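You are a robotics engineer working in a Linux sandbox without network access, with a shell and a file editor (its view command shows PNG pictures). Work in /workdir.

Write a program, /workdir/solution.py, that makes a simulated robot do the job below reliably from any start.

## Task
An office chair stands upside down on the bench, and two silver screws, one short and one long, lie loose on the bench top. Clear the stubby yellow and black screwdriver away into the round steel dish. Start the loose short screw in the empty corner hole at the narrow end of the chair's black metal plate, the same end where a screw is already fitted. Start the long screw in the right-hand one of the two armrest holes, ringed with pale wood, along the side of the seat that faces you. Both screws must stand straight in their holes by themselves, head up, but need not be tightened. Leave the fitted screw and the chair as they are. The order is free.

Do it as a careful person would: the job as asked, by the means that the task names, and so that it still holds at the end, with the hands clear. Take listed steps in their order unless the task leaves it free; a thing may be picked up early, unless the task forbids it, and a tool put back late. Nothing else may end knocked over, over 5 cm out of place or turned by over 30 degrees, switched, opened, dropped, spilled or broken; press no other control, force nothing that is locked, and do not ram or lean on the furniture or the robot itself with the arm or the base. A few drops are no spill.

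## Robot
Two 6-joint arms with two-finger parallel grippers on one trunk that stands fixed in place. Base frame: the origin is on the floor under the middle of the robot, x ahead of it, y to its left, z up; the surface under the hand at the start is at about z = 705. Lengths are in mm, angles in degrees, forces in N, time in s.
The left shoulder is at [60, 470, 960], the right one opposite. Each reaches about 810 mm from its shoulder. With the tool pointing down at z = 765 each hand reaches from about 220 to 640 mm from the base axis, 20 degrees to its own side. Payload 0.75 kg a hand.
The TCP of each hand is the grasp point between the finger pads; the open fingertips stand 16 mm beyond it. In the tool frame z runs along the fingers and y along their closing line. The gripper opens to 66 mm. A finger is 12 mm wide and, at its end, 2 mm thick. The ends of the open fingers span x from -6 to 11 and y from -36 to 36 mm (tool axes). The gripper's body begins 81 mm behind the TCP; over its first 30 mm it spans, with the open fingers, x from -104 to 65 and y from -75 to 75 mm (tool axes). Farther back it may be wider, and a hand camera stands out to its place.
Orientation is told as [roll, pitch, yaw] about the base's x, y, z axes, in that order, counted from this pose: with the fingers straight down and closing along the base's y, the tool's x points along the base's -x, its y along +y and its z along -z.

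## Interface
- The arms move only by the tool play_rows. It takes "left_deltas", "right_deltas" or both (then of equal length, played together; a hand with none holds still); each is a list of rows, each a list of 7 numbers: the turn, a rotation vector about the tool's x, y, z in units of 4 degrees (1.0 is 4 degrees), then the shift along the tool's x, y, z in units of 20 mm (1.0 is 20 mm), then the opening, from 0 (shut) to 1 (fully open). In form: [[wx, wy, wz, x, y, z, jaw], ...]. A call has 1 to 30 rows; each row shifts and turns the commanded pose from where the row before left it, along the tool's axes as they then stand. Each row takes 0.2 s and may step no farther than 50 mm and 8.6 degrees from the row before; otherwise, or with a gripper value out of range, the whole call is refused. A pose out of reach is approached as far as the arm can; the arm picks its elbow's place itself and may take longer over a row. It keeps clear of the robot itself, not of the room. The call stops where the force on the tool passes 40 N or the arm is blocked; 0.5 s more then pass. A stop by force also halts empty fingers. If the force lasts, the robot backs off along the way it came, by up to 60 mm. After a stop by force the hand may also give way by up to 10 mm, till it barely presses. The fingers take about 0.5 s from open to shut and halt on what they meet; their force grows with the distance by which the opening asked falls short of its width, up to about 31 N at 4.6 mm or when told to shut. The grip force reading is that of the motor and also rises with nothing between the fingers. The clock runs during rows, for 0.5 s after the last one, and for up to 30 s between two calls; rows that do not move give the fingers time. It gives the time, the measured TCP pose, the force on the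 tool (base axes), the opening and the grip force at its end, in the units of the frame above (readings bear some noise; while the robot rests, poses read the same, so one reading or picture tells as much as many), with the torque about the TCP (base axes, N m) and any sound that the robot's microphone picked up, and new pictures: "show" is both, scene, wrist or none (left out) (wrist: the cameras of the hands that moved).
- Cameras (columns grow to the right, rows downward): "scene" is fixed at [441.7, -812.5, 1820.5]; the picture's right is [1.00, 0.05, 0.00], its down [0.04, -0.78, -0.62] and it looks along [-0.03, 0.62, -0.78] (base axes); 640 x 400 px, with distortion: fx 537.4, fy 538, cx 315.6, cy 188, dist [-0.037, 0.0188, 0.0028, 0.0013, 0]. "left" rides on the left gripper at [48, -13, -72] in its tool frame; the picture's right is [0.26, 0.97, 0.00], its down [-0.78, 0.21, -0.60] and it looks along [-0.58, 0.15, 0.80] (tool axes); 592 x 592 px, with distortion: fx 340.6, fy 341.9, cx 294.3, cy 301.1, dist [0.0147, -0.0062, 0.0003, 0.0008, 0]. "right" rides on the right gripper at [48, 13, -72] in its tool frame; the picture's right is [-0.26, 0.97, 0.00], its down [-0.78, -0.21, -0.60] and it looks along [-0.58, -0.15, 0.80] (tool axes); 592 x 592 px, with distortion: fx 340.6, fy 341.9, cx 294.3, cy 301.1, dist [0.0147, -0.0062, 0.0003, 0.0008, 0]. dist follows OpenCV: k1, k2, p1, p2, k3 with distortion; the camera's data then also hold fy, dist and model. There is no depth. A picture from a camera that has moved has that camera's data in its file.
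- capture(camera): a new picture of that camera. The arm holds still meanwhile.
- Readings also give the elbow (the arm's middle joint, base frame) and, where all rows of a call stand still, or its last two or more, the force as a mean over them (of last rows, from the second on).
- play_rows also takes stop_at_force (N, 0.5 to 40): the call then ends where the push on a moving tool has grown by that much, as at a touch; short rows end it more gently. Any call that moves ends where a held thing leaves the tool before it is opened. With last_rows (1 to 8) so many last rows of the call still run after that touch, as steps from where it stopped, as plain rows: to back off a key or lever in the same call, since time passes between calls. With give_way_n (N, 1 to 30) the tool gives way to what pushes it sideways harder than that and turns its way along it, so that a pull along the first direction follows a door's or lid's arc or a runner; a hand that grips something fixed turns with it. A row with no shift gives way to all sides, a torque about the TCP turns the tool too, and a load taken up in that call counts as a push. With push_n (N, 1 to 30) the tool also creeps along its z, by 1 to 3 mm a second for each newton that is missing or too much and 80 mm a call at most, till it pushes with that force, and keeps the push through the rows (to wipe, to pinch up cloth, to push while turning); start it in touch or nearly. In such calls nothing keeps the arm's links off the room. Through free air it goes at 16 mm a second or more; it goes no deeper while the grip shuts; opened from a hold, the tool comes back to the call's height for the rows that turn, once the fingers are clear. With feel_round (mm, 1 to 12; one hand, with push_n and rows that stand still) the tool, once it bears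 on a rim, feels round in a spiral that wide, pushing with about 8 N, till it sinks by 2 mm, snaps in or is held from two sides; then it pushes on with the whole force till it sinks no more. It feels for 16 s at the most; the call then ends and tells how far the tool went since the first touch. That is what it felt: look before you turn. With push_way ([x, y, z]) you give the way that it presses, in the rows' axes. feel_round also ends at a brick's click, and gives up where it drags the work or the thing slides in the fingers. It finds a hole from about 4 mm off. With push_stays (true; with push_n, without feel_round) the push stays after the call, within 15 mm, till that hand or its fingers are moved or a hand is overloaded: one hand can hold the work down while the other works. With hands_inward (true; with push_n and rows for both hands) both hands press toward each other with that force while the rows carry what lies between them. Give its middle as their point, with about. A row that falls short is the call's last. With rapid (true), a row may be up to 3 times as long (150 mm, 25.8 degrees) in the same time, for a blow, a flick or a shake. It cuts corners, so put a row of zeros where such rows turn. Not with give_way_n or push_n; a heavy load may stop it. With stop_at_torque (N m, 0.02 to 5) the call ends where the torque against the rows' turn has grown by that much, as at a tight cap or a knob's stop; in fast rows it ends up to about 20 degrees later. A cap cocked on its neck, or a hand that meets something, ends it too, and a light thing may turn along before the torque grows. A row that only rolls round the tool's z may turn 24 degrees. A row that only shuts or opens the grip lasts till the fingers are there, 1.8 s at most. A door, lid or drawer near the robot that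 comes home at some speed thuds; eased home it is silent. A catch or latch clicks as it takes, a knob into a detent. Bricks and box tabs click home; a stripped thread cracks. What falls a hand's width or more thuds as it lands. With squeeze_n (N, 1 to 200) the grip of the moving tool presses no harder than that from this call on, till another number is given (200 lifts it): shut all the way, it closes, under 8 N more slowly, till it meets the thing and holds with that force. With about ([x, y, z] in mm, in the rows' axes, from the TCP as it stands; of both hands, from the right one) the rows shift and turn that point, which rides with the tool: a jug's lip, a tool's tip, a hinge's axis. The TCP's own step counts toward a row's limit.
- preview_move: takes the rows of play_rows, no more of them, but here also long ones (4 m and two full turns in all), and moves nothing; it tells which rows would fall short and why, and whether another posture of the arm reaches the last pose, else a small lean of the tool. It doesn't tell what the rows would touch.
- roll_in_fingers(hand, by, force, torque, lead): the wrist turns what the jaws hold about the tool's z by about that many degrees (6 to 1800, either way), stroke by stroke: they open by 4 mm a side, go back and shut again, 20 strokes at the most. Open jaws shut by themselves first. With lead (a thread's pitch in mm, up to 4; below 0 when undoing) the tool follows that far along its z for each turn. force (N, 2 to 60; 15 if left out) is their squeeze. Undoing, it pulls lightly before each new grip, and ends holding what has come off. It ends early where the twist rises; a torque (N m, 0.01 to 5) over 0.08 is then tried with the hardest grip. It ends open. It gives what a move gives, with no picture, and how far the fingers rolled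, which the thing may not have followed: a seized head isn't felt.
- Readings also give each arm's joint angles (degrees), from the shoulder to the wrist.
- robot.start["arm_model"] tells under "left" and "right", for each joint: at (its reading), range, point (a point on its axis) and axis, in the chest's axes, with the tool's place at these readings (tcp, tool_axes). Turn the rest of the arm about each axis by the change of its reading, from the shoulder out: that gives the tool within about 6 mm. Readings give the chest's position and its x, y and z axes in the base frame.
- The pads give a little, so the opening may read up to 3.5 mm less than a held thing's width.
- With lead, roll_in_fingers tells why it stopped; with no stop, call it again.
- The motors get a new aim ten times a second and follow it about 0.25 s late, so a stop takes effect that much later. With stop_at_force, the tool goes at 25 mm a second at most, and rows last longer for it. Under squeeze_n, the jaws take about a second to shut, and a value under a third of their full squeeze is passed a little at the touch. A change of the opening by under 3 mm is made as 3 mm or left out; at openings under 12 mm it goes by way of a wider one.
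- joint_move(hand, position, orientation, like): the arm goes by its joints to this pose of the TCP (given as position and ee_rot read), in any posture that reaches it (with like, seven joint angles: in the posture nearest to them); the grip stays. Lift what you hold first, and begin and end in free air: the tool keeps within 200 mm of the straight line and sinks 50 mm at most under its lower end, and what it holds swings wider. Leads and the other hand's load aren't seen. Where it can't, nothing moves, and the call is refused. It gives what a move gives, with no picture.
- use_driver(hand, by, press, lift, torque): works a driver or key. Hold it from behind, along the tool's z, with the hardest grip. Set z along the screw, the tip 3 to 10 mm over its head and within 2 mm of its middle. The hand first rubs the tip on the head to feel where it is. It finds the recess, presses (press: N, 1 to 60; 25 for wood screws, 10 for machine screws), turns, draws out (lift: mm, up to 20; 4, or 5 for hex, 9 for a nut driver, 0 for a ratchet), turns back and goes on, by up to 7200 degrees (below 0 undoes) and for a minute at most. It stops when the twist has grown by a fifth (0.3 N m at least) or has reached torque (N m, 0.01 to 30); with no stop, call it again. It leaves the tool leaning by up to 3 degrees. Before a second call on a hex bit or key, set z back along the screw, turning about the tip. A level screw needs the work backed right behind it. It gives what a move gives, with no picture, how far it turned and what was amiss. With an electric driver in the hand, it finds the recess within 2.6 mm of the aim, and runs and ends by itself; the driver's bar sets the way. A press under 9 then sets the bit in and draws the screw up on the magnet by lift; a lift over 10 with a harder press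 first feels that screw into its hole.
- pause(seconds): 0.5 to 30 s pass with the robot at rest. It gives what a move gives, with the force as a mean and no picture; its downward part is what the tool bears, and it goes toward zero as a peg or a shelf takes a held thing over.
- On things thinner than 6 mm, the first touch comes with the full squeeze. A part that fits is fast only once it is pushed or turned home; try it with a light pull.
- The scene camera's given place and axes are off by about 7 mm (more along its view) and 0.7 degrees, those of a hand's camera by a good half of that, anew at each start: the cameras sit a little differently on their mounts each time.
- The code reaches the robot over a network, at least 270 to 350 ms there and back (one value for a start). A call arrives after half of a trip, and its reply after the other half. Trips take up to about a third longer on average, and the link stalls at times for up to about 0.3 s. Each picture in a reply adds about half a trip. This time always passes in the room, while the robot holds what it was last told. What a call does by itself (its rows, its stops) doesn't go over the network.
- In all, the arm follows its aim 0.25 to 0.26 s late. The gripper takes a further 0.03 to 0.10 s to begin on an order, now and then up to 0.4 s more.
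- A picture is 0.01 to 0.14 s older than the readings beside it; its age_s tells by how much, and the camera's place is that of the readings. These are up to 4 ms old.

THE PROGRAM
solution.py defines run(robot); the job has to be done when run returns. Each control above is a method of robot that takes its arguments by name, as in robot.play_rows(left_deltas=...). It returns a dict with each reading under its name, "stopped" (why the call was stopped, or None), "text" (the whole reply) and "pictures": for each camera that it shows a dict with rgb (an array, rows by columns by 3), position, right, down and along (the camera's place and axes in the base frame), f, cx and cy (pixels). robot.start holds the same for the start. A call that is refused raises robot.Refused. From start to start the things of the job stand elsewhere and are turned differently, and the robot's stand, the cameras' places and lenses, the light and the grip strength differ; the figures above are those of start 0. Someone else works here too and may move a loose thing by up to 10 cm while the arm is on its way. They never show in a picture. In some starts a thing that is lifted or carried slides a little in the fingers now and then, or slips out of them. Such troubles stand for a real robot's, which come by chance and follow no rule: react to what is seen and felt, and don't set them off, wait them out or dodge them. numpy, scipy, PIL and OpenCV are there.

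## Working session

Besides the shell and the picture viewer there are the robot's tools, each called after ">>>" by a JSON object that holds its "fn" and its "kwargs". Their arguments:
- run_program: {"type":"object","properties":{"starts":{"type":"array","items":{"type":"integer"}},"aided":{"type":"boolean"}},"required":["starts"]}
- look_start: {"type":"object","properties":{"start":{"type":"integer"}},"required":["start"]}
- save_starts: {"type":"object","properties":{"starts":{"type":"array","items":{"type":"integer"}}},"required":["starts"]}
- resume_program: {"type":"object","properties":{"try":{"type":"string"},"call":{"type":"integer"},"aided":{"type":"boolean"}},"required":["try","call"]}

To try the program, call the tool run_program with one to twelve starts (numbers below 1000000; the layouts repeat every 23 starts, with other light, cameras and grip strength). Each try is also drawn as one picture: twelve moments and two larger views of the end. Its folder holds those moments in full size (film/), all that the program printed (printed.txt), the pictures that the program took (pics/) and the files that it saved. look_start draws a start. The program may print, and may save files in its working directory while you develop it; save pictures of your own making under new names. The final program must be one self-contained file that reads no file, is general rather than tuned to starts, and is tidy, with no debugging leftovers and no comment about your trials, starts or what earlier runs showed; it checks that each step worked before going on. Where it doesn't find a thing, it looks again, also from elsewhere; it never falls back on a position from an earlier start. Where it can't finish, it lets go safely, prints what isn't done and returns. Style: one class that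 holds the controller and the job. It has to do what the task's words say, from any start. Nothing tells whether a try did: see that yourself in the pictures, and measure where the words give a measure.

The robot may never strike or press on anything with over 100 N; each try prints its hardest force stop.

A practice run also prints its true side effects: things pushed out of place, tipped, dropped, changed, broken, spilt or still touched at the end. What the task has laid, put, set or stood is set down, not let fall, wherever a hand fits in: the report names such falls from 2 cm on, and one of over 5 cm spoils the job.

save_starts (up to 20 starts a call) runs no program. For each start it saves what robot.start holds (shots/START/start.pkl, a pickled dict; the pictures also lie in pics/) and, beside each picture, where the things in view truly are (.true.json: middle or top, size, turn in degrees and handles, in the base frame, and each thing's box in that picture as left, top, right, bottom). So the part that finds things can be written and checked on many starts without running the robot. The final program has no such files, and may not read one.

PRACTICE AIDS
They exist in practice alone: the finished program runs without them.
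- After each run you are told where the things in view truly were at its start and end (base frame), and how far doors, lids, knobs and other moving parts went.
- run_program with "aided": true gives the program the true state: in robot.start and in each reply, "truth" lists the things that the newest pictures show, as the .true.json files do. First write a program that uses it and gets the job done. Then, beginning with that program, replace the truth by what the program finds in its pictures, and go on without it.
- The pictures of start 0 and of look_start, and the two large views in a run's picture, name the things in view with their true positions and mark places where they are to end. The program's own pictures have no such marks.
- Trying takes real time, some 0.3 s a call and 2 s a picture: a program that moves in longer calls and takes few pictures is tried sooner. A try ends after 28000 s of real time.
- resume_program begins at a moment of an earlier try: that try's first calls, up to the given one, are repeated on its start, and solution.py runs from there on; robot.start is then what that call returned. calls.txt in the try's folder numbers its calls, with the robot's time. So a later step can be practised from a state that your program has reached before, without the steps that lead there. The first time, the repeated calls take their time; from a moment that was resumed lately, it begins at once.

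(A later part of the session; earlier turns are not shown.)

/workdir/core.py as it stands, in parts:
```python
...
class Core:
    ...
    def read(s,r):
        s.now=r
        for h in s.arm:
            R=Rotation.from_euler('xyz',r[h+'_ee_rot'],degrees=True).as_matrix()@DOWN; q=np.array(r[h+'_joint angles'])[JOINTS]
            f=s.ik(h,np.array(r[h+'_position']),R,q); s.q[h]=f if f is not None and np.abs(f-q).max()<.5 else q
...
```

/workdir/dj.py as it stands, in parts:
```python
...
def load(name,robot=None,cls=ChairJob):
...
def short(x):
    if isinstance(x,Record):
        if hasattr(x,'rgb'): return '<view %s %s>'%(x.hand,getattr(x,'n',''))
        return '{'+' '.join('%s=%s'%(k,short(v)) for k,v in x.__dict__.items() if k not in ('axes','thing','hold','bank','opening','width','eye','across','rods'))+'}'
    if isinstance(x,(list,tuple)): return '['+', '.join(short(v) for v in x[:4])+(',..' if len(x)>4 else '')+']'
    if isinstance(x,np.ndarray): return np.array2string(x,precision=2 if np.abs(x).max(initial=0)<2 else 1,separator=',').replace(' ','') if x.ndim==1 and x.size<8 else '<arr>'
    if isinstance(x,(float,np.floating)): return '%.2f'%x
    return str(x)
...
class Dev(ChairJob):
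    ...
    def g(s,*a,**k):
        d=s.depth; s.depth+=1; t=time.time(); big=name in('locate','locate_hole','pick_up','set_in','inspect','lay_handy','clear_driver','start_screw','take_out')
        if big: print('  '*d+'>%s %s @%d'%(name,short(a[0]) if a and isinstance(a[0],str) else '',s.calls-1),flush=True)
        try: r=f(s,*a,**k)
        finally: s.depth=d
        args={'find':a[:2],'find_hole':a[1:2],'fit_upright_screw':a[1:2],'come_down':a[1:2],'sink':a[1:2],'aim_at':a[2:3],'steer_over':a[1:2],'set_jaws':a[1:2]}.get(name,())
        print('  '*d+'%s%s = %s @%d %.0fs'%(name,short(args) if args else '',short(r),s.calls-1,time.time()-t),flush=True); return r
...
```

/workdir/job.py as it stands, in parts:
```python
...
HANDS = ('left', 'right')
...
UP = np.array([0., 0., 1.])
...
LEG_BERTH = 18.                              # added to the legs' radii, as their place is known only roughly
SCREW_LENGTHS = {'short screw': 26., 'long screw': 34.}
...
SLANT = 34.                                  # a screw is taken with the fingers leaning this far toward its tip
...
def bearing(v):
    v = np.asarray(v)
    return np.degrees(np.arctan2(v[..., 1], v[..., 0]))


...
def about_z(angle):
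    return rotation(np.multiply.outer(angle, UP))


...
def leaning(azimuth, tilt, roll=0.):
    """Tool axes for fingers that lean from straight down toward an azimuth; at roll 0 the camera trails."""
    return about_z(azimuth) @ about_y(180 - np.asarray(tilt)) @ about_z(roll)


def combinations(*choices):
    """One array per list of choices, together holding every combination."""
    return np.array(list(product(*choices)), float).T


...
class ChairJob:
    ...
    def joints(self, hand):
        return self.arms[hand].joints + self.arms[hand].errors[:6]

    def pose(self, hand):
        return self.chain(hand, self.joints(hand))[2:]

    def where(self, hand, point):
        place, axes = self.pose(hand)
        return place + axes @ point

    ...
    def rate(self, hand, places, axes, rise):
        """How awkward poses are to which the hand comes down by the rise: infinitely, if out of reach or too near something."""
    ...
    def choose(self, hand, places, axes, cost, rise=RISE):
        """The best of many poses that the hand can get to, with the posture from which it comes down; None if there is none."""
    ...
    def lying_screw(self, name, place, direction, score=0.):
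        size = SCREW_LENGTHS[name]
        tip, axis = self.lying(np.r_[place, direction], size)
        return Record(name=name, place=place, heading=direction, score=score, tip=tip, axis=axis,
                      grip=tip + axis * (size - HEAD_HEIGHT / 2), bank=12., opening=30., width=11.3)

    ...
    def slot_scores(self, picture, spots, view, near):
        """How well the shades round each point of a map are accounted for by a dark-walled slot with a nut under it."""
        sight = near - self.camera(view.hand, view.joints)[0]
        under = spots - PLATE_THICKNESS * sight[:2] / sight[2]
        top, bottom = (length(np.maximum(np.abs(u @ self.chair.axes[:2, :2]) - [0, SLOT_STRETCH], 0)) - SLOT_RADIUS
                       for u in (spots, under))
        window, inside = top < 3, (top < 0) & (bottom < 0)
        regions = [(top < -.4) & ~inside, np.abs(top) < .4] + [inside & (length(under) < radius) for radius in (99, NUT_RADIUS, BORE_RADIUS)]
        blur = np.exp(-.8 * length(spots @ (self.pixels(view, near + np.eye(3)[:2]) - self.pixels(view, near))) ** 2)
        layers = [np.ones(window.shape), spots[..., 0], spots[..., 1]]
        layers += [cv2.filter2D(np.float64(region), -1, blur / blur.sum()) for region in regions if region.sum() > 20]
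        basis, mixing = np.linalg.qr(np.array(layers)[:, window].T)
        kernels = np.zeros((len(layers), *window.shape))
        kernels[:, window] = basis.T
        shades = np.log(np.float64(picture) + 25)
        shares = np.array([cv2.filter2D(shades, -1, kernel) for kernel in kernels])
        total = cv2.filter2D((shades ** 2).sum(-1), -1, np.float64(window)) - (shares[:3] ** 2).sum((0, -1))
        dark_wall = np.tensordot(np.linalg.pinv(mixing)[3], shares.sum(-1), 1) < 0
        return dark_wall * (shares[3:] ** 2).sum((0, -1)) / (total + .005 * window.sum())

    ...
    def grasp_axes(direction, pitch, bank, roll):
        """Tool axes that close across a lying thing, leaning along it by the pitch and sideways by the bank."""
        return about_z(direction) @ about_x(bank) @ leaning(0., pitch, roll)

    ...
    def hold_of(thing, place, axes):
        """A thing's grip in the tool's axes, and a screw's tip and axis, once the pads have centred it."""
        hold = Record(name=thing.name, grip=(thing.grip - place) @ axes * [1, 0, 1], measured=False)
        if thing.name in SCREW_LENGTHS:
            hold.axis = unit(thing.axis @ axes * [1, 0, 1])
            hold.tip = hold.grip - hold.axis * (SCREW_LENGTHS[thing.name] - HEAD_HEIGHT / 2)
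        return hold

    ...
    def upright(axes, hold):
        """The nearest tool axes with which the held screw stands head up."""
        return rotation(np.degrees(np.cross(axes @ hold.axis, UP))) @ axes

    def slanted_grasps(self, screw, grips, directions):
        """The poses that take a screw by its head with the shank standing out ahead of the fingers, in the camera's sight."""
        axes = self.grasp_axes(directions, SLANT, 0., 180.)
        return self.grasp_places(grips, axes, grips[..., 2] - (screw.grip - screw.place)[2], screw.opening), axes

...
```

```bash
cd /workdir; cat x_rel.py; for r in 17 5 1; do echo == $r; grep -E "inspect =|TRUTH" runs/060_start$r/log.txt | sed 's/ *inspect = //; s/@.*//; s/TRUTH .(.[a-z]* screw., //' | tr -d '\n ' | sed 's/\.0//g; s/)\]/\n/g' | head -22 | tr '\n' ' '; echo; done; grep -h STOP runs/060*/log.txt | cut -c1-150 | tr -s ' ' | sort | uniq -c
```

```text
import sys; sys.path.insert(0,'/workdir')
from dj import *
def tr(j,h,name):
    v=j.photograph(h); t=[(t['centre'],t['tilt']) for t in v.truth if t['name']==name and t['centre'][2]>783]
    return t[0] if t else None
def settle(j,h,hold):
    name=hold.name; hole=j.holes[name]; B=about_z(bearing(j.pose(h)[1][:,2])); var='ABC'[j.count%3]; j.count+=1
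    def say(tag): print('REL',var,tag,'head',short((j.where(h,hold.grip)-hole.place)@B),'tip',short((j.where(h,hold.tip)-hole.place)@B),tr(j,h,name),flush=True)
    say('in')
    if var=='B': j.rest_on_wall(h,hold)
    j.ease(h)
    if var=='C': j.rest_on_wall(h,hold)
    say('eased'); j.set_jaws(h,26); say('open')
Dev.settle=settle
def body(j):
    j.count=0
    j.survey(); j.clear_driver()
    name='short screw' if j.random.random()<2 and int(abs(j.robot.start['left_position'][0])*10)%2 else 'long screw'
    print('NAME',name)
    hole=j.holes[name]=j.locate_hole(name); t=time.time()
    for k in range(40):
        if j.calls>1300: break
        try:
            axis=hole.stood and j.inspect(name)
            j.obstacles.pop(name,None)
            plan,hold=j.take_screw(name) if axis is None else j.take_out(name,axis)
            if hold and j.set_in(plan,hold): j.let_go(plan,hold)
            elif j.taken_from: j.lift(plan.hand,RISE); j.put_back()
        except RuntimeError as e: print('ERR',e); break
def run(robot): dev_run(robot,body)
== 17
[-06,05,1.][640,181,793],2 [-01,-0.18,0.98][510,32,797],10 [-0.14,05,0.99][508,36,797],8 [0.19,03,0.98][513,35,797],11 [-0.16,07,0.98][508,36,797],10 [0.12,-0.24,0.96][512,31,796],17 [09,-0.24,0.97][512,31,796],15 [-0.13,0.23,0.97][508,38,796],15 [-03,05,1.][509,36,797],1 [-06,03,1.][640,181,793],2 [-01,05,1.][509,36,797],1 
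== 5
[0.18,0.11,0.98][583,-184,793],14 [0.19,-06,0.98][583,-185,793],13 [0.21,06,0.98][583,-184,793],14 [0.2,06,0.98][583,-184,793],13 [0.,0.3,0.95][581,-181,792],17 [06,0.28,0.96][582,-182,792],16 [0.22,08,0.97][583,-184,792],15 [0.22,0.1,0.97][583,-184,792],15 None[573,-200,793],81 [-0.1,0.15,0.98][384,-192,797],11 [0.21,0.13,0.97][389,-193,796],16 [0.2,0.12,0.97][389,-192,796],15 [0.18,07,0.98][389,-194,796],13 [0.21,03,0.98][389,-194,796],14 [0.19,-08,0.98][389,-195,796],13 [-03,-0.22,0.98][386,-197,797],11 [-0.13,-0.17,0.98][384,-197,797],11 [0.2,-07,0.98][389,-195,796],13 None[376,-200,790],84 None[573,-199,793],81 [01,-08,1.][386,-195,797],1 
== 1
[0.16,08,0.98][593,81,793],12 [0.1,-0.23,0.97][593,77,792],18 [08,-0.26,0.96][593,77,792],19 [0.14,0.,0.99][593,80,793],11 [09,-0.27,0.96][593,77,792],19 [0.14,-03,0.99][593,80,793],9 [-01,0.15,0.99][591,82,793],9 [0.15,02,0.99][593,80,793],11 [07,-0.28,0.96][593,77,792],20 [0.1,-0.11,0.99][593,79,793],8 [0.12,-0.17,0.98][593,78,793],14 [09,0.17,0.98][461,-62,797],12 [0.11,-0.28,0.95][463,-69,796],20 [0.15,-03,0.99][463,-65,797],8 [0.19,0.13,0.97][464,-63,796],17 [0.2,-03,0.98][463,-65,797],12 [-01,07,1.][460,-64,797],3 [-07,0.19,0.98][590,82,793],12 [0.14,-02,0.99][593,80,793],10 [09,-0.28,0.95][593,77,792],19 [0.16,05,0.99][593,81,793],11 [0.11,-0.24,0.97][593,77,792],18 
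      1  !!STOP stopped in row 1 (left hand): the force on the tool passed its limit at 40 N (the readings are from after the stop); the commanded pose i
      1  !!STOP stopped in row 1 (left hand): the force on the tool passed its limit at 43 N (the readings are from after the stop); the commanded pose i
      1  !!STOP stopped in row 1 (left hand): the held thing left the tool; the commanded pose is now the measured one
      1  !!STOP stopped in row 2 (left hand): the force on the tool passed its limit at 44 N (the readings are from after the stop); the commanded pose is 
      3  !!STOP stopped in row 2 (left hand): the held thing left the tool; the commanded pose is now the measured one
      3  !!STOP stopped in row 2 (right hand): the held thing left the tool; the commanded pose is now the measured one
      1  !!STOP stopped in row 3 (left hand): the force on the tool passed its limit at 40 N (the readings are from after the stop); the commanded pose is 
      1  !!STOP stopped in row 3 (left hand): the held thing left the tool; the commanded pose is now the measured one
      1  !!STOP stopped in row 4 (right hand): the held thing left the tool; the commanded pose is now the measured one
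```

```bash
cd /workdir; grep -n "def " parts_v46/70_screws.py parts_watch/70_screws.py parts_v55/70_screws.py | cut -c1-110; sed -n '/def leave_standing/,/def inspect/p;/def straighten/,/def start_screw/p' parts_v46/70_screws.py; sed -n '/def seat/,/def inspect/p' parts_v55/70_screws.py
```

```text
parts_v46/70_screws.py:4:    def upright(axes, hold):
parts_v46/70_screws.py:8:    def slanted_grasps(self, screw, grips, directions):
parts_v46/70_screws.py:13:    def plan_insertions(self, name):
parts_v46/70_screws.py:31:    def lay_handy(self, screw, plans):
parts_v46/70_screws.py:51:    def take_screw(self, name):
parts_v46/70_screws.py:64:    def hover(self, plan, hold, spot):
parts_v46/70_screws.py:85:    def steer_over(self, hand, target):
parts_v46/70_screws.py:95:    def set_in(self, plan, hold):
parts_v46/70_screws.py:134:    def let_go(self, name, pose):
parts_v46/70_screws.py:145:    def inspect(self, name):
parts_v46/70_screws.py:159:    def insert(self, name):
parts_v46/70_screws.py:168:    def straighten(self, name, axis):
parts_v46/70_screws.py:190:    def start_screw(self, name):
parts_v46/70_screws.py:208:    def attempt(self, step, *arguments):
parts_v46/70_screws.py:218:    def work(self):
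parts_v46/70_screws.py:232:def run(robot):
parts_watch/70_screws.py:4:    def upright(axes, hold):
parts_watch/70_screws.py:8:    def slanted_grasps(self, screw, grips, directions):
parts_watch/70_screws.py:13:    def plan_watch(self, plan, target):
parts_watch/70_screws.py:26:    def plan_insertions(self, name):
parts_watch/70_screws.py:44:    def lay_handy(self, screw, plans):
parts_watch/70_screws.py:64:    def take_screw(self, name):
parts_watch/70_screws.py:77:    def hover(self, plan, hold, spot):
parts_watch/70_screws.py:98:    def steer_over(self, hand, target):
parts_watch/70_screws.py:108:    def set_in(self, plan, hold):
parts_watch/70_screws.py:147:    def let_go(self, name, pose):
parts_watch/70_screws.py:158:    def inspect(self, name):
parts_watch/70_screws.py:172:    def insert(self, name):
parts_watch/70_screws.py:181:    def straighten(self, name, axis):
parts_watch/70_screws.py:203:    def start_screw(self, name):
parts_watch/70_screws.py:221:    def attempt(self, step, *arguments):
parts_watch/70_screws.py:231:    def work(self):
parts_watch/70_screws.py:245:def run(robot):
parts_v55/70_screws.py:4:    def upright(axes, hold):
parts_v55/70_screws.py:8:    def slanted_grasps(self, screw, grips, directions):
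parts_v55/70_screws.py:13:    def plan_insertions(self, name):
parts_v55/70_screws.py:31:    def lay_handy(self, screw, plans):
parts_v55/70_screws.py:51:    def take_screw(self, name):
parts_v55/70_screws.py:64:    def hover(self, plan, hold, spot):
parts_v55/70_screws.py:93:    def set_in(self, plan, hold):
parts_v55/70_screws.py:123:    def seat(self, hand, hold, mouth):
parts_v55/70_screws.py:135:    def let_go(self, name):
parts_v55/70_screws.py:147:    def inspect(self, name):
parts_v55/70_screws.py:161:    def insert(self, name):
parts_v55/70_screws.py:171:    def take_out(self, name, axis):
parts_v55/70_screws.py:188:    def start_screw(self, name):
parts_v55/70_screws.py:205:    def attempt(self, step, *arguments):
parts_v55/70_screws.py:215:    def work(self):
parts_v55/70_screws.py:230:def run(robot):
    def straighten(self, name, axis):
        """Takes a leaning screw by its head again and stands it up.

        A loose screw hardly balances on its tip. So it is first leant right over, which moves the tip to the far
        side of the hole, and then swung back to just past upright, where it rests on the wall.
        """
        pose, reach = self.holes[name].stood, SCREW_LENGTHS[name] - HEAD_HEIGHT / 2
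        hand, forward, lean = pose.hand, heading(bearing(pose.axes[:, 2])), axis * [reach, reach, 0]
        if not self.travel(hand, pose.entry):
            return
        self.set_jaws(hand, 36)
        place = self.come_down(hand, pose.place + lean + UP, pose.axes, 0, step=FINE_STEP)
        if place is not None:
            self.set_jaws(hand, 0)
            upright = place - lean
            upright += np.cross(UP, forward) * ((pose.place - upright) @ np.cross(UP, forward))
            walls = self.chair.heading + BORE_TURN
            corner = heading(walls + 45 + 90 * ((bearing(axis) - walls) // 90))
            for angle in FULL_LEAN, -REST_LEAN:
                self.steer_over(hand, upright + corner * reach * np.radians(angle))
        self.let_go(name, pose)

    def start_screw(self, name):
    def seat(self, hand, hold, mouth):
        """Lowers a screw that has entered its hole to the bottom; tells whether it got there.

        A loose screw hardly balances on its tip, so it is drawn a little toward the robot, to rest on the hole's wall.
        """
        walls = self.chair.heading + BORE_TURN
        corner = heading(walls + 45 + 90 * ((bearing(self.arms[hand].shoulder - mouth) - walls) // 90))
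        bottom = mouth - BORE_DEPTH * UP + corner * SCREW_LENGTHS[hold.name] * np.radians(REST_LEAN)
        under_head = hold.grip - length(hold.grip - hold.tip) * UP @ self.pose(hand)[1]
        tip = self.sink(hand, bottom, .7, under_head, .5, FINE_STEP)
        return tip is not None and tip[2] < bottom[2] + 2

    def let_go(self, name):
        """Opens the fingers on a screw that stands in its hole, and draws them back from it."""
        hand, hole = self.taken_from.hand, self.holes[name]
        place, axes = self.pose(hand)
        hole.stood = Record(place=place, axes=axes, taken_from=self.taken_from)
        self.set_jaws(hand, 20)
        self.set_jaws(hand, 36)
        self.line_to(hand, place - 20 * axes[:, 2] + 20 * UP, step=8)
        self.withdraw(hand)
        self.last_seen[name] = hole.place
        self.obstacles[name] = hole.place + (SCREW_LENGTHS[name] - hole.depth) * UP, 2 * HEAD_RADIUS

    def inspect(self, name):
```

```bash
cd /workdir; cat > t80.py <<'E'
from dj import *
for run,c in ('13',226),('13',452),('17',332),('17',703),('5',345),('5',1530),('1',370),('1',2359):
    j=load('runs/060_start%s/at_c%d.pkl'%(run,c)); plan,hold=j.cur; h=plan.hand; hole=j.holes[hold.name]; R=j.pose(h)[1]; B=about_z(bearing(R[:,2]))
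    print(run,c,hold.name,h,'chair',j.chair.heading,'az %.0f'%bearing(R[:,2]),'off diag %.0f'%((bearing(R[:,2])-j.chair.heading+12)%90-45),'grip',short(hold.grip),'head',short((j.where(h,hold.grip)-hole.place)@B),'tip',short((j.where(h,hold.tip)-hole.place)@B),short(j.joints(h)))
    screw=j.lying_screw(hold.name,np.zeros(3),0.); hd=j.hold_of(screw,*j.slanted_grasps(screw,screw.grip,0.))
    az=np.arange(-120.,121,6); axes=j.upright(leaning(az,85-SLANT),hd); places=hole.place-hole.depth*UP-axes@hd.tip
    for hh in HANDS:
        r=j.rate(hh,places,axes,60.); ok=r<2.5
        if ok.any(): print('    ',hh,az[ok].min(),az[ok].max(),'diagonals',[(d,round(float(np.interp(d,az,np.minimum(r,99))),1)) for d in j.chair.heading-12+45+90*np.arange(-2,2) if abs(d)<120])
E
python t80.py | sed 's/np.float64//g; s/np.int64//g'
```

```text
13 226 short screw left chair 0 az -39 off diag 18 grip [1.8,-0.,11.1] head [-0.3,-0.5,18.7] tip [-0.2,-0.1,-5.3] [43.7,60.9,48.1,-7.5,25.4,6.]
     right 12.0 42.0 diagonals [((-57), 99.0), ((33), 2.0)]
13 452 long screw right chair 0 az 1 off diag -32 grip [2.6,0.,12.7] head [-0.8,-0.2,29.3] tip [-1.,-0.2,-2.7] [51.6,30.5,112.2,-89.7,36.8,115.9]
     right -72.0 120.0 diagonals [((-57), 1.2), ((33), 99.0)]
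17 332 short screw left chair -1 az 7 off diag -25 grip [2.5,-0.,11.8] head [-0.1,0.2,18.6] tip [-0.4,0.7,-5.4] [35.4,50.8,68.9,-54.3,36.6,73.]
     left -78.0 24.0 diagonals [((-58), 0.6), ((32), 35.0)]
17 703 long screw left chair -1 az -19 off diag 39 grip [2.6,0.,11.] head [-0.1,-0.1,29.7] tip [-1.,0.3,-2.3] [52.,43.3,84.1,-70.9,26.,99.6]
     left -108.0 18.0 diagonals [((-58), 34.2), ((32), 99.0)]
     right 6.0 90.0 diagonals [((-58), 99.0), ((32), 1.3)]
5 345 short screw right chair -49 az -41 off diag -25 grip [3.7,-0.,11.8] head [-0.4,-0.2,18.6] tip [-0.4,-0.6,-5.4] [43.1,55.5,58.9,-51.6,69.9,117.9]
5 1530 long screw right chair -49 az 30 off diag -44 grip [2.,-0.,10.8] head [-0.7,0.8,29.3] tip [-2.1,-0.2,-2.6] [45.2,16.7,138.8,-153.2,25.4,176.3]
     right -96.0 30.0 diagonals [((-106), 3.2), ((-16), 0.0), ((74), 99.0)]
1 370 short screw left chair -1 az -64 off diag -6 grip [1.9,-0.,11.] head [0.2,0.4,17.8] tip [-0.2,0.2,-6.1] [29.2,51.2,67.8,51.7,31.7,-72.]
     left -84.0 12.0 diagonals [((-58), 0.9), ((32), 99.0)]
1 2359 long screw left chair -1 az -24 off diag 34 grip [2.9,-0.,11.9] head [-1.5,0.,29.1] tip [-2.3,0.1,-2.9] [62.,51.9,66.8,-58.8,33.,77.5]
     left -102.0 -6.0 diagonals [((-58), 99.0), ((32), 99.0)]
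     right -42.0 120.0 diagonals [((-58), 99.0), ((32), 34.1)]
```

```bash
cd /workdir; cat > t81.py <<'E'
from dj import *
import glob
for f in ['runs/060_start%s/state.pkl'%r for r in ('13','17','5','1')]+['runs/046_start3/state.pkl','runs/046_start2/state.pkl']:
    j=load(f); j.obstacles={}; j.chair.berth=LEG_BERTH
    for name,hole in j.holes.items():
        head=hole.place+(SCREW_LENGTHS[name]-2-hole.depth)*UP; out=[]
        for d in range(0,180,15):
            pitch,bank,roll=combinations(range(-50,51,10),range(-30,31,10),(0,180))
            axes=j.grasp_axes(d+90,pitch,bank,roll); places=head-6*axes[...,2]
            o=[j.choose(h,places,axes,np.abs(bank)/5+np.abs(pitch)/100,50.) for h in HANDS]; o=[x for x in o if x]
            if not o: out.append('---'); continue
            b=min(o,key=lambda x:x.cost); out.append('%s%d/%d:%.0f'%(b.hand[0],np.degrees(np.arccos(-b.axes[2,2])),abs(np.degrees(np.arcsin(b.axes[2,1]))),b.cost))
        print(f[9:16],name[0],' '.join(out))
E
python t81.py
```

```text
start13 s r41/29:9 l52/19:10 l49/0:5 l49/0:6 l49/0:6 l50/10:7 r41/9:6 r49/0:4 r39/0:3 r39/0:4 r41/10:7 r35/20:9
start13 l r9/0:0 r9/0:0 r9/0:0 r20/0:0 r39/0:1 r29/0:0 r19/0:0 r19/0:0 r9/0:0 r9/0:0 r10/0:0 r9/0:0
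start17 s l41/9:6 l39/0:4 l39/0:2 l29/0:2 l29/0:2 l29/0:2 l39/0:2 l39/0:3 l41/10:5 l27/20:7 l30/29:7 l22/20:7
start17 l l39/0:1 l39/0:1 l39/0:2 l39/0:3 l39/0:2 l39/0:1 l39/0:1 r49/0:2 r39/0:2 r39/0:2 r40/0:2 r39/0:2
start5/ s r41/30:11 r48/29:10 r52/19:8 r49/0:4 r52/20:8 r56/30:9 --- --- --- --- --- ---
start5/ l r49/0:1 r49/0:1 r39/0:0 r39/0:0 r29/0:0 r29/0:0 r29/0:0 r49/0:1 r49/0:2 r27/20:4 r22/19:5 r50/0:2
start1/ s l41/9:5 l39/0:3 l39/0:2 l29/0:2 l29/0:2 l39/0:2 l39/0:3 l41/10:5 l35/20:7 l31/29:8 l30/29:8 l27/19:7
start1/ l r20/0:0 r20/0:0 r20/0:1 l39/0:1 r39/0:1 r29/0:0 r19/0:0 r9/0:0 r9/0:0 r9/0:0 r10/0:0 r9/0:0
start3/ s l43/19:9 l41/9:7 l39/0:5 l39/0:4 l39/0:4 l39/0:4 l41/10:6 l43/20:8 l41/30:10 --- --- l41/29:11
start3/ l r29/0:1 r40/0:2 l39/0:3 l39/0:2 l39/0:3 r39/0:1 r29/0:0 r19/0:0 r19/0:0 r19/0:0 r19/0:0 r29/0:0
start2/ s l43/19:7 l49/0:4 l39/0:3 l39/0:2 l39/0:2 l49/0:3 l49/0:5 r50/9:7 r49/0:5 r49/0:6 r50/10:8 l41/29:9
start2/ l r9/0:0 r9/0:0 r9/0:0 r9/0:0 r39/0:1 r29/0:0 r19/0:0 r9/0:0 r9/0:0 r9/0:0 r10/0:0 r9/0:0
```

```bash
cd /workdir; cat > t82.py <<'E'
from dj import *
import re
for r in '17','5','1':
    print('==',r); L=open('runs/060_start%s/log.txt'%r).read().split('\n')
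    for i,l in enumerate(L):
        if '>take_out' in l:
            c=l.split('@')[1]; s=l.split()[1][0]+' @'+c
            for m in L[i+1:i+14]:
                if 'come_down[' in m and 'cd' not in s:
                    v=re.findall(r'\[[-\d.,]+\]',m); s+=' cd '+(short(np.round(np.array(eval(v[1]))-eval(v[0]),1)) if len(v)>1 else 'None')
                if 'set_jaws[0]' in m: s+=' w'+m.split('=')[1].split()[0]
                if 'take_out =' in m: g=re.search(r'grip=(\[.*?\])',m); s+=' g'+(g.group(1) if g else 'None')
                if 'STOP' in m: s+=' STOP'+('F' if 'force' in m else 'L')
                if 'HOLD' in m:
                    w=m.split(); tip,ax=np.array(eval(w[1])),np.array(eval(w[2])); s+=' ->%s %s'%(short(np.round(tip+ax*(24 if s[0]=='s' else 32),1)),w[-1]); break
                if '>inspect' in m: break
            print(s)
E
python t82.py
```

```text
== 17
l @718 cd [0.3,-0.6,-0.2] w11.60 g[3.5,0.,11.2] ->[3.3,0.1,10.8] [13.9,-0.2,20.6]
l @837 cd [1.4,1.2,0.] w11.60 g[4.6,-0.,10.5] ->[5.1,0.1,11.1] [13.8,-1.,21.1]
l @996 cd [0.5,-0.1,0.] w11.60 g[6.2,-0.,11.5] ->[5.5,-0.,10.8] [16.6,-1.2,19.4]
l @1305 cd [0.1,0.9,-0.2] w11.60 g[6.1,-0.,11.5] ->[6.2,-0.1,11.7] [15.,-1.7,23.6]
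l @1422 cd [-0.6,0.1,-0.8] w11.60 g[5.8,0.,12.3] ->[5.9,0.1,12.2] [16.3,-1.3,21.5]
l @1577 cd [0.6,0.3,-0.3] w11.60 g[6.8,-0.,12.5] ->[7.9,0.1,13.2] [18.4,-1.5,20.2]
l @1702 cd [0.4,1.1,0.] w11.60 g[8.9,-0.,13.6] ->[8.7,0.,13.8] [17.2,-1.9,21.2]
== 5
s @361 cd [0.3,0.8,-0.6] w11.60 g[3.7,-0.,12.3] ->[3.5,-0.,11.9] [19.7,4.2,18.]
s @584 cd [-0.4,0.4,-0.1] w11.60 g[3.8,0.,12.9] ->[3.8,-0.1,13.] [20.6,4.9,16.2]
s @693 cd [-0.1,0.1,-1.6] w11.20 g[3.4,-0.,12.6] ->[3.8,0.,12.5] [19.5,4.5,17.5]
s @789 cd [0.3,0.2,0.] w11.20 g[4.4,-0.,13.3] ->[4.8,-0.,13.4] [23.4,5.,15.8]
s @869 cd [-0.3,-0.7,-1.3] w11.60 g[4.8,0.,12.9] ->[5.8,0.1,14.3] [21.9,4.6,21.4]
s @1016 cd [1.1,0.6,-0.5] w0.00 gNone
s @1044 cd [0.,0.6,-0.9] w11.20 STOPL gNone
s @1065 cd [-0.5,-0.9,-0.2] w11.60 g[6.8,0.,14.6] STOPL ->[6.7,0.,14.5] [-0.76,-0.,-0.66]
l @1545 cd [-0.6,-0.4,-0.4] STOPL w0.00 gNone
l @1582 cd [-0.2,0.,-0.9] w11.20 g[2.1,-0.,11.] ->[2.4,-0.1,11.] [14.4,5.4,22.8]
l @1703 cd [0.6,-0.6,-0.7] w11.20 g[2.8,0.,11.] ->[2.3,-0.,11.3] [14.1,7.5,22.2]
l @2170 cd [-0.7,-1.4,-1.6] w11.60 g[1.1,0.,11.5] ->[5.,-0.1,14.2] [17.5,6.8,21.]
l @2547 cd [0.,-0.5,-0.2] w11.60 g[5.5,0.,15.] ->[7.4,-0.1,16.3] [19.8,6.7,20.4]
l @2970 cd [-0.2,-1.9,-1.4] w0.00 gNone
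l @3007 cd [-0.5,0.,-0.1] w11.20 g[7.8,-0.,17.1] ->[8.6,0.,17.9] [19.3,7.9,22.6]
l @3139 cd [-0.6,0.,-0.1] w11.20 g[8.9,-0.,19.] ->[7.9,0.1,18.1] [17.8,6.7,23.1]
l @3249 cd [-0.4,-0.3,-1.4] w11.20 g[7.3,0.,18.] ->[7.7,0.,18.1] [20.9,7.4,19.9]
== 1
s @386 cd [0.6,0.2,-0.1] w0.00 gNone
s @427 cd [-0.1,-0.4,-0.2] w11.30 g[2.7,0.,11.5] ->[1.9,0.,11.] [13.8,3.1,15.8]
s @581 cd [-0.1,-0.1,-0.3] w11.30 g[2.5,0.,11.5] ->[1.7,-0.1,11.1] [12.8,3.5,16.]
s @718 cd [-0.3,-1.1,-0.2] w11.40 g[2.9,0.,11.1] ->[2.,0.1,10.3] [13.1,2.7,17.3]
s @845 cd [0.3,1.,-0.7] w11.40 g[1.7,-0.,11.1] ->[1.9,-0.,11.2] [13.2,3.4,15.9]
s @1269 cd [0.7,-0.3,-0.1] w11.30 g[2.9,-0.,11.5] ->[2.1,-0.,10.7] [13.,2.8,16.7]
s @1433 cd [0.1,0.3,-0.7] w11.40 g[2.1,-0.,11.2] ->[3.1,0.,12.4] [13.9,2.5,17.9]
s @1525 cd [0.3,-0.1,0.] w9.90 STOPF gNone
s @1566 cd [-1.1,-0.4,-0.4] w11.40 g[3.3,0.,13.] ->[2.7,-0.1,12.4] [15.,3.2,16.1]
s @1687 cd [-0.6,0.1,-0.1] w11.30 g[3.,0.,13.3] ->[3.7,0.,13.9] [15.8,3.,17.8]
s @1994 cd [0.4,-1.4,-1.] w11.30 g[4.7,0.,12.8] ->[4.5,0.,12.7] [16.4,3.5,15.5]
l @2374 cd [0.7,-0.6,0.] STOPF w0.00 gNone
l @2405 cd [-0.3,-0.9,0.] w11.40 g[3.7,0.,12.5] ->[4.1,-0.1,12.6] [15.,6.,21.4]
l @2534 cd [1.3,0.4,-0.1] w11.10 g[5.6,-0.,12.6] ->[6.7,0.1,13.6] [17.8,4.4,21.2]
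l @2823 cd [-1.2,0.7,0.] w11.30 g[6.5,-0.,15.2] ->[7.4,0.,15.9] [18.,4.5,22.5]
l @2956 cd [-0.9,-0.1,-0.1] w0.00 gNone
s @2996 cd [0.3,0.1,0.] w11.30 g[5.3,-0.,13.2] ->[5.5,-0.,13.6] [16.4,2.4,18.6]
s @3117 cd [-0.7,0.5,0.] w0.00 gNone
s @3160 cd [0.8,-0.4,-0.1] w11.30 g[6.6,-0.,13.8] ->[6.9,0.1,13.9] [18.7,3.5,16.5]
s @3308 cd [-0.2,1.4,-0.4] w0.00 gNone
s @3343 cd [0.1,0.1,-0.2] w11.10 g[7.2,-0.,14.6] ->[5.7,-0.1,13.6] [17.,3.2,17.8]
s @3675 cd [0.8,0.3,-0.3] w11.20 g[6.3,-0.,14.] ->[5.4,0.,13.6] [16.6,2.2,18.7]
s @4029 cd [0.8,-0.2,-0.2] w9.90 STOPL gNone
s @4067 cd [0.8,0.1,-0.1] STOPF w0.00 gNone
s @4109 cd [0.1,0.,-0.2] w10.10 STOPL gNone
s @4138 cd [-1.2,-0.3,-2.7] w10.10 STOPL gNone
s @4169 cd [-0.4,0.4,-0.2] w0.00 gNone
s @4205 cd [0.2,-0.2,-0.5] w10.30 STOPF g[6.,-0.,13.9] ->[3.8,0.1,12.7] [14.5,3.9,18.2]
s @4348 cd [-0.6,0.3,-2.7] w11.20 g[2.2,0.,11.6] ->[1.1,-0.1,10.9] [12.1,3.5,17.2]
s @4461 cd [0.3,0.7,0.] w0.00 gNone
s @4502 cd [0.1,-0.2,-0.2] w11.30 g[1.9,-0.,11.4] ->[0.7,-0.1,10.5] [10.9,3.1,17.8]
s @4863 cd [0.2,0.5,-0.3] w0.00 gNone
s @4903 cd [-1.1,-1.2,-2.2] w11.30 g[0.2,0.,9.2] ->[-1.1,-0.1,8.3] [9.9,3.5,14.5]
s @5059 cd [-0.9,0.7,-2.2] w11.40 g[-2.6,0.,7.8] ->[-3.2,0.1,7.4] [8.3,3.4,13.]
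```

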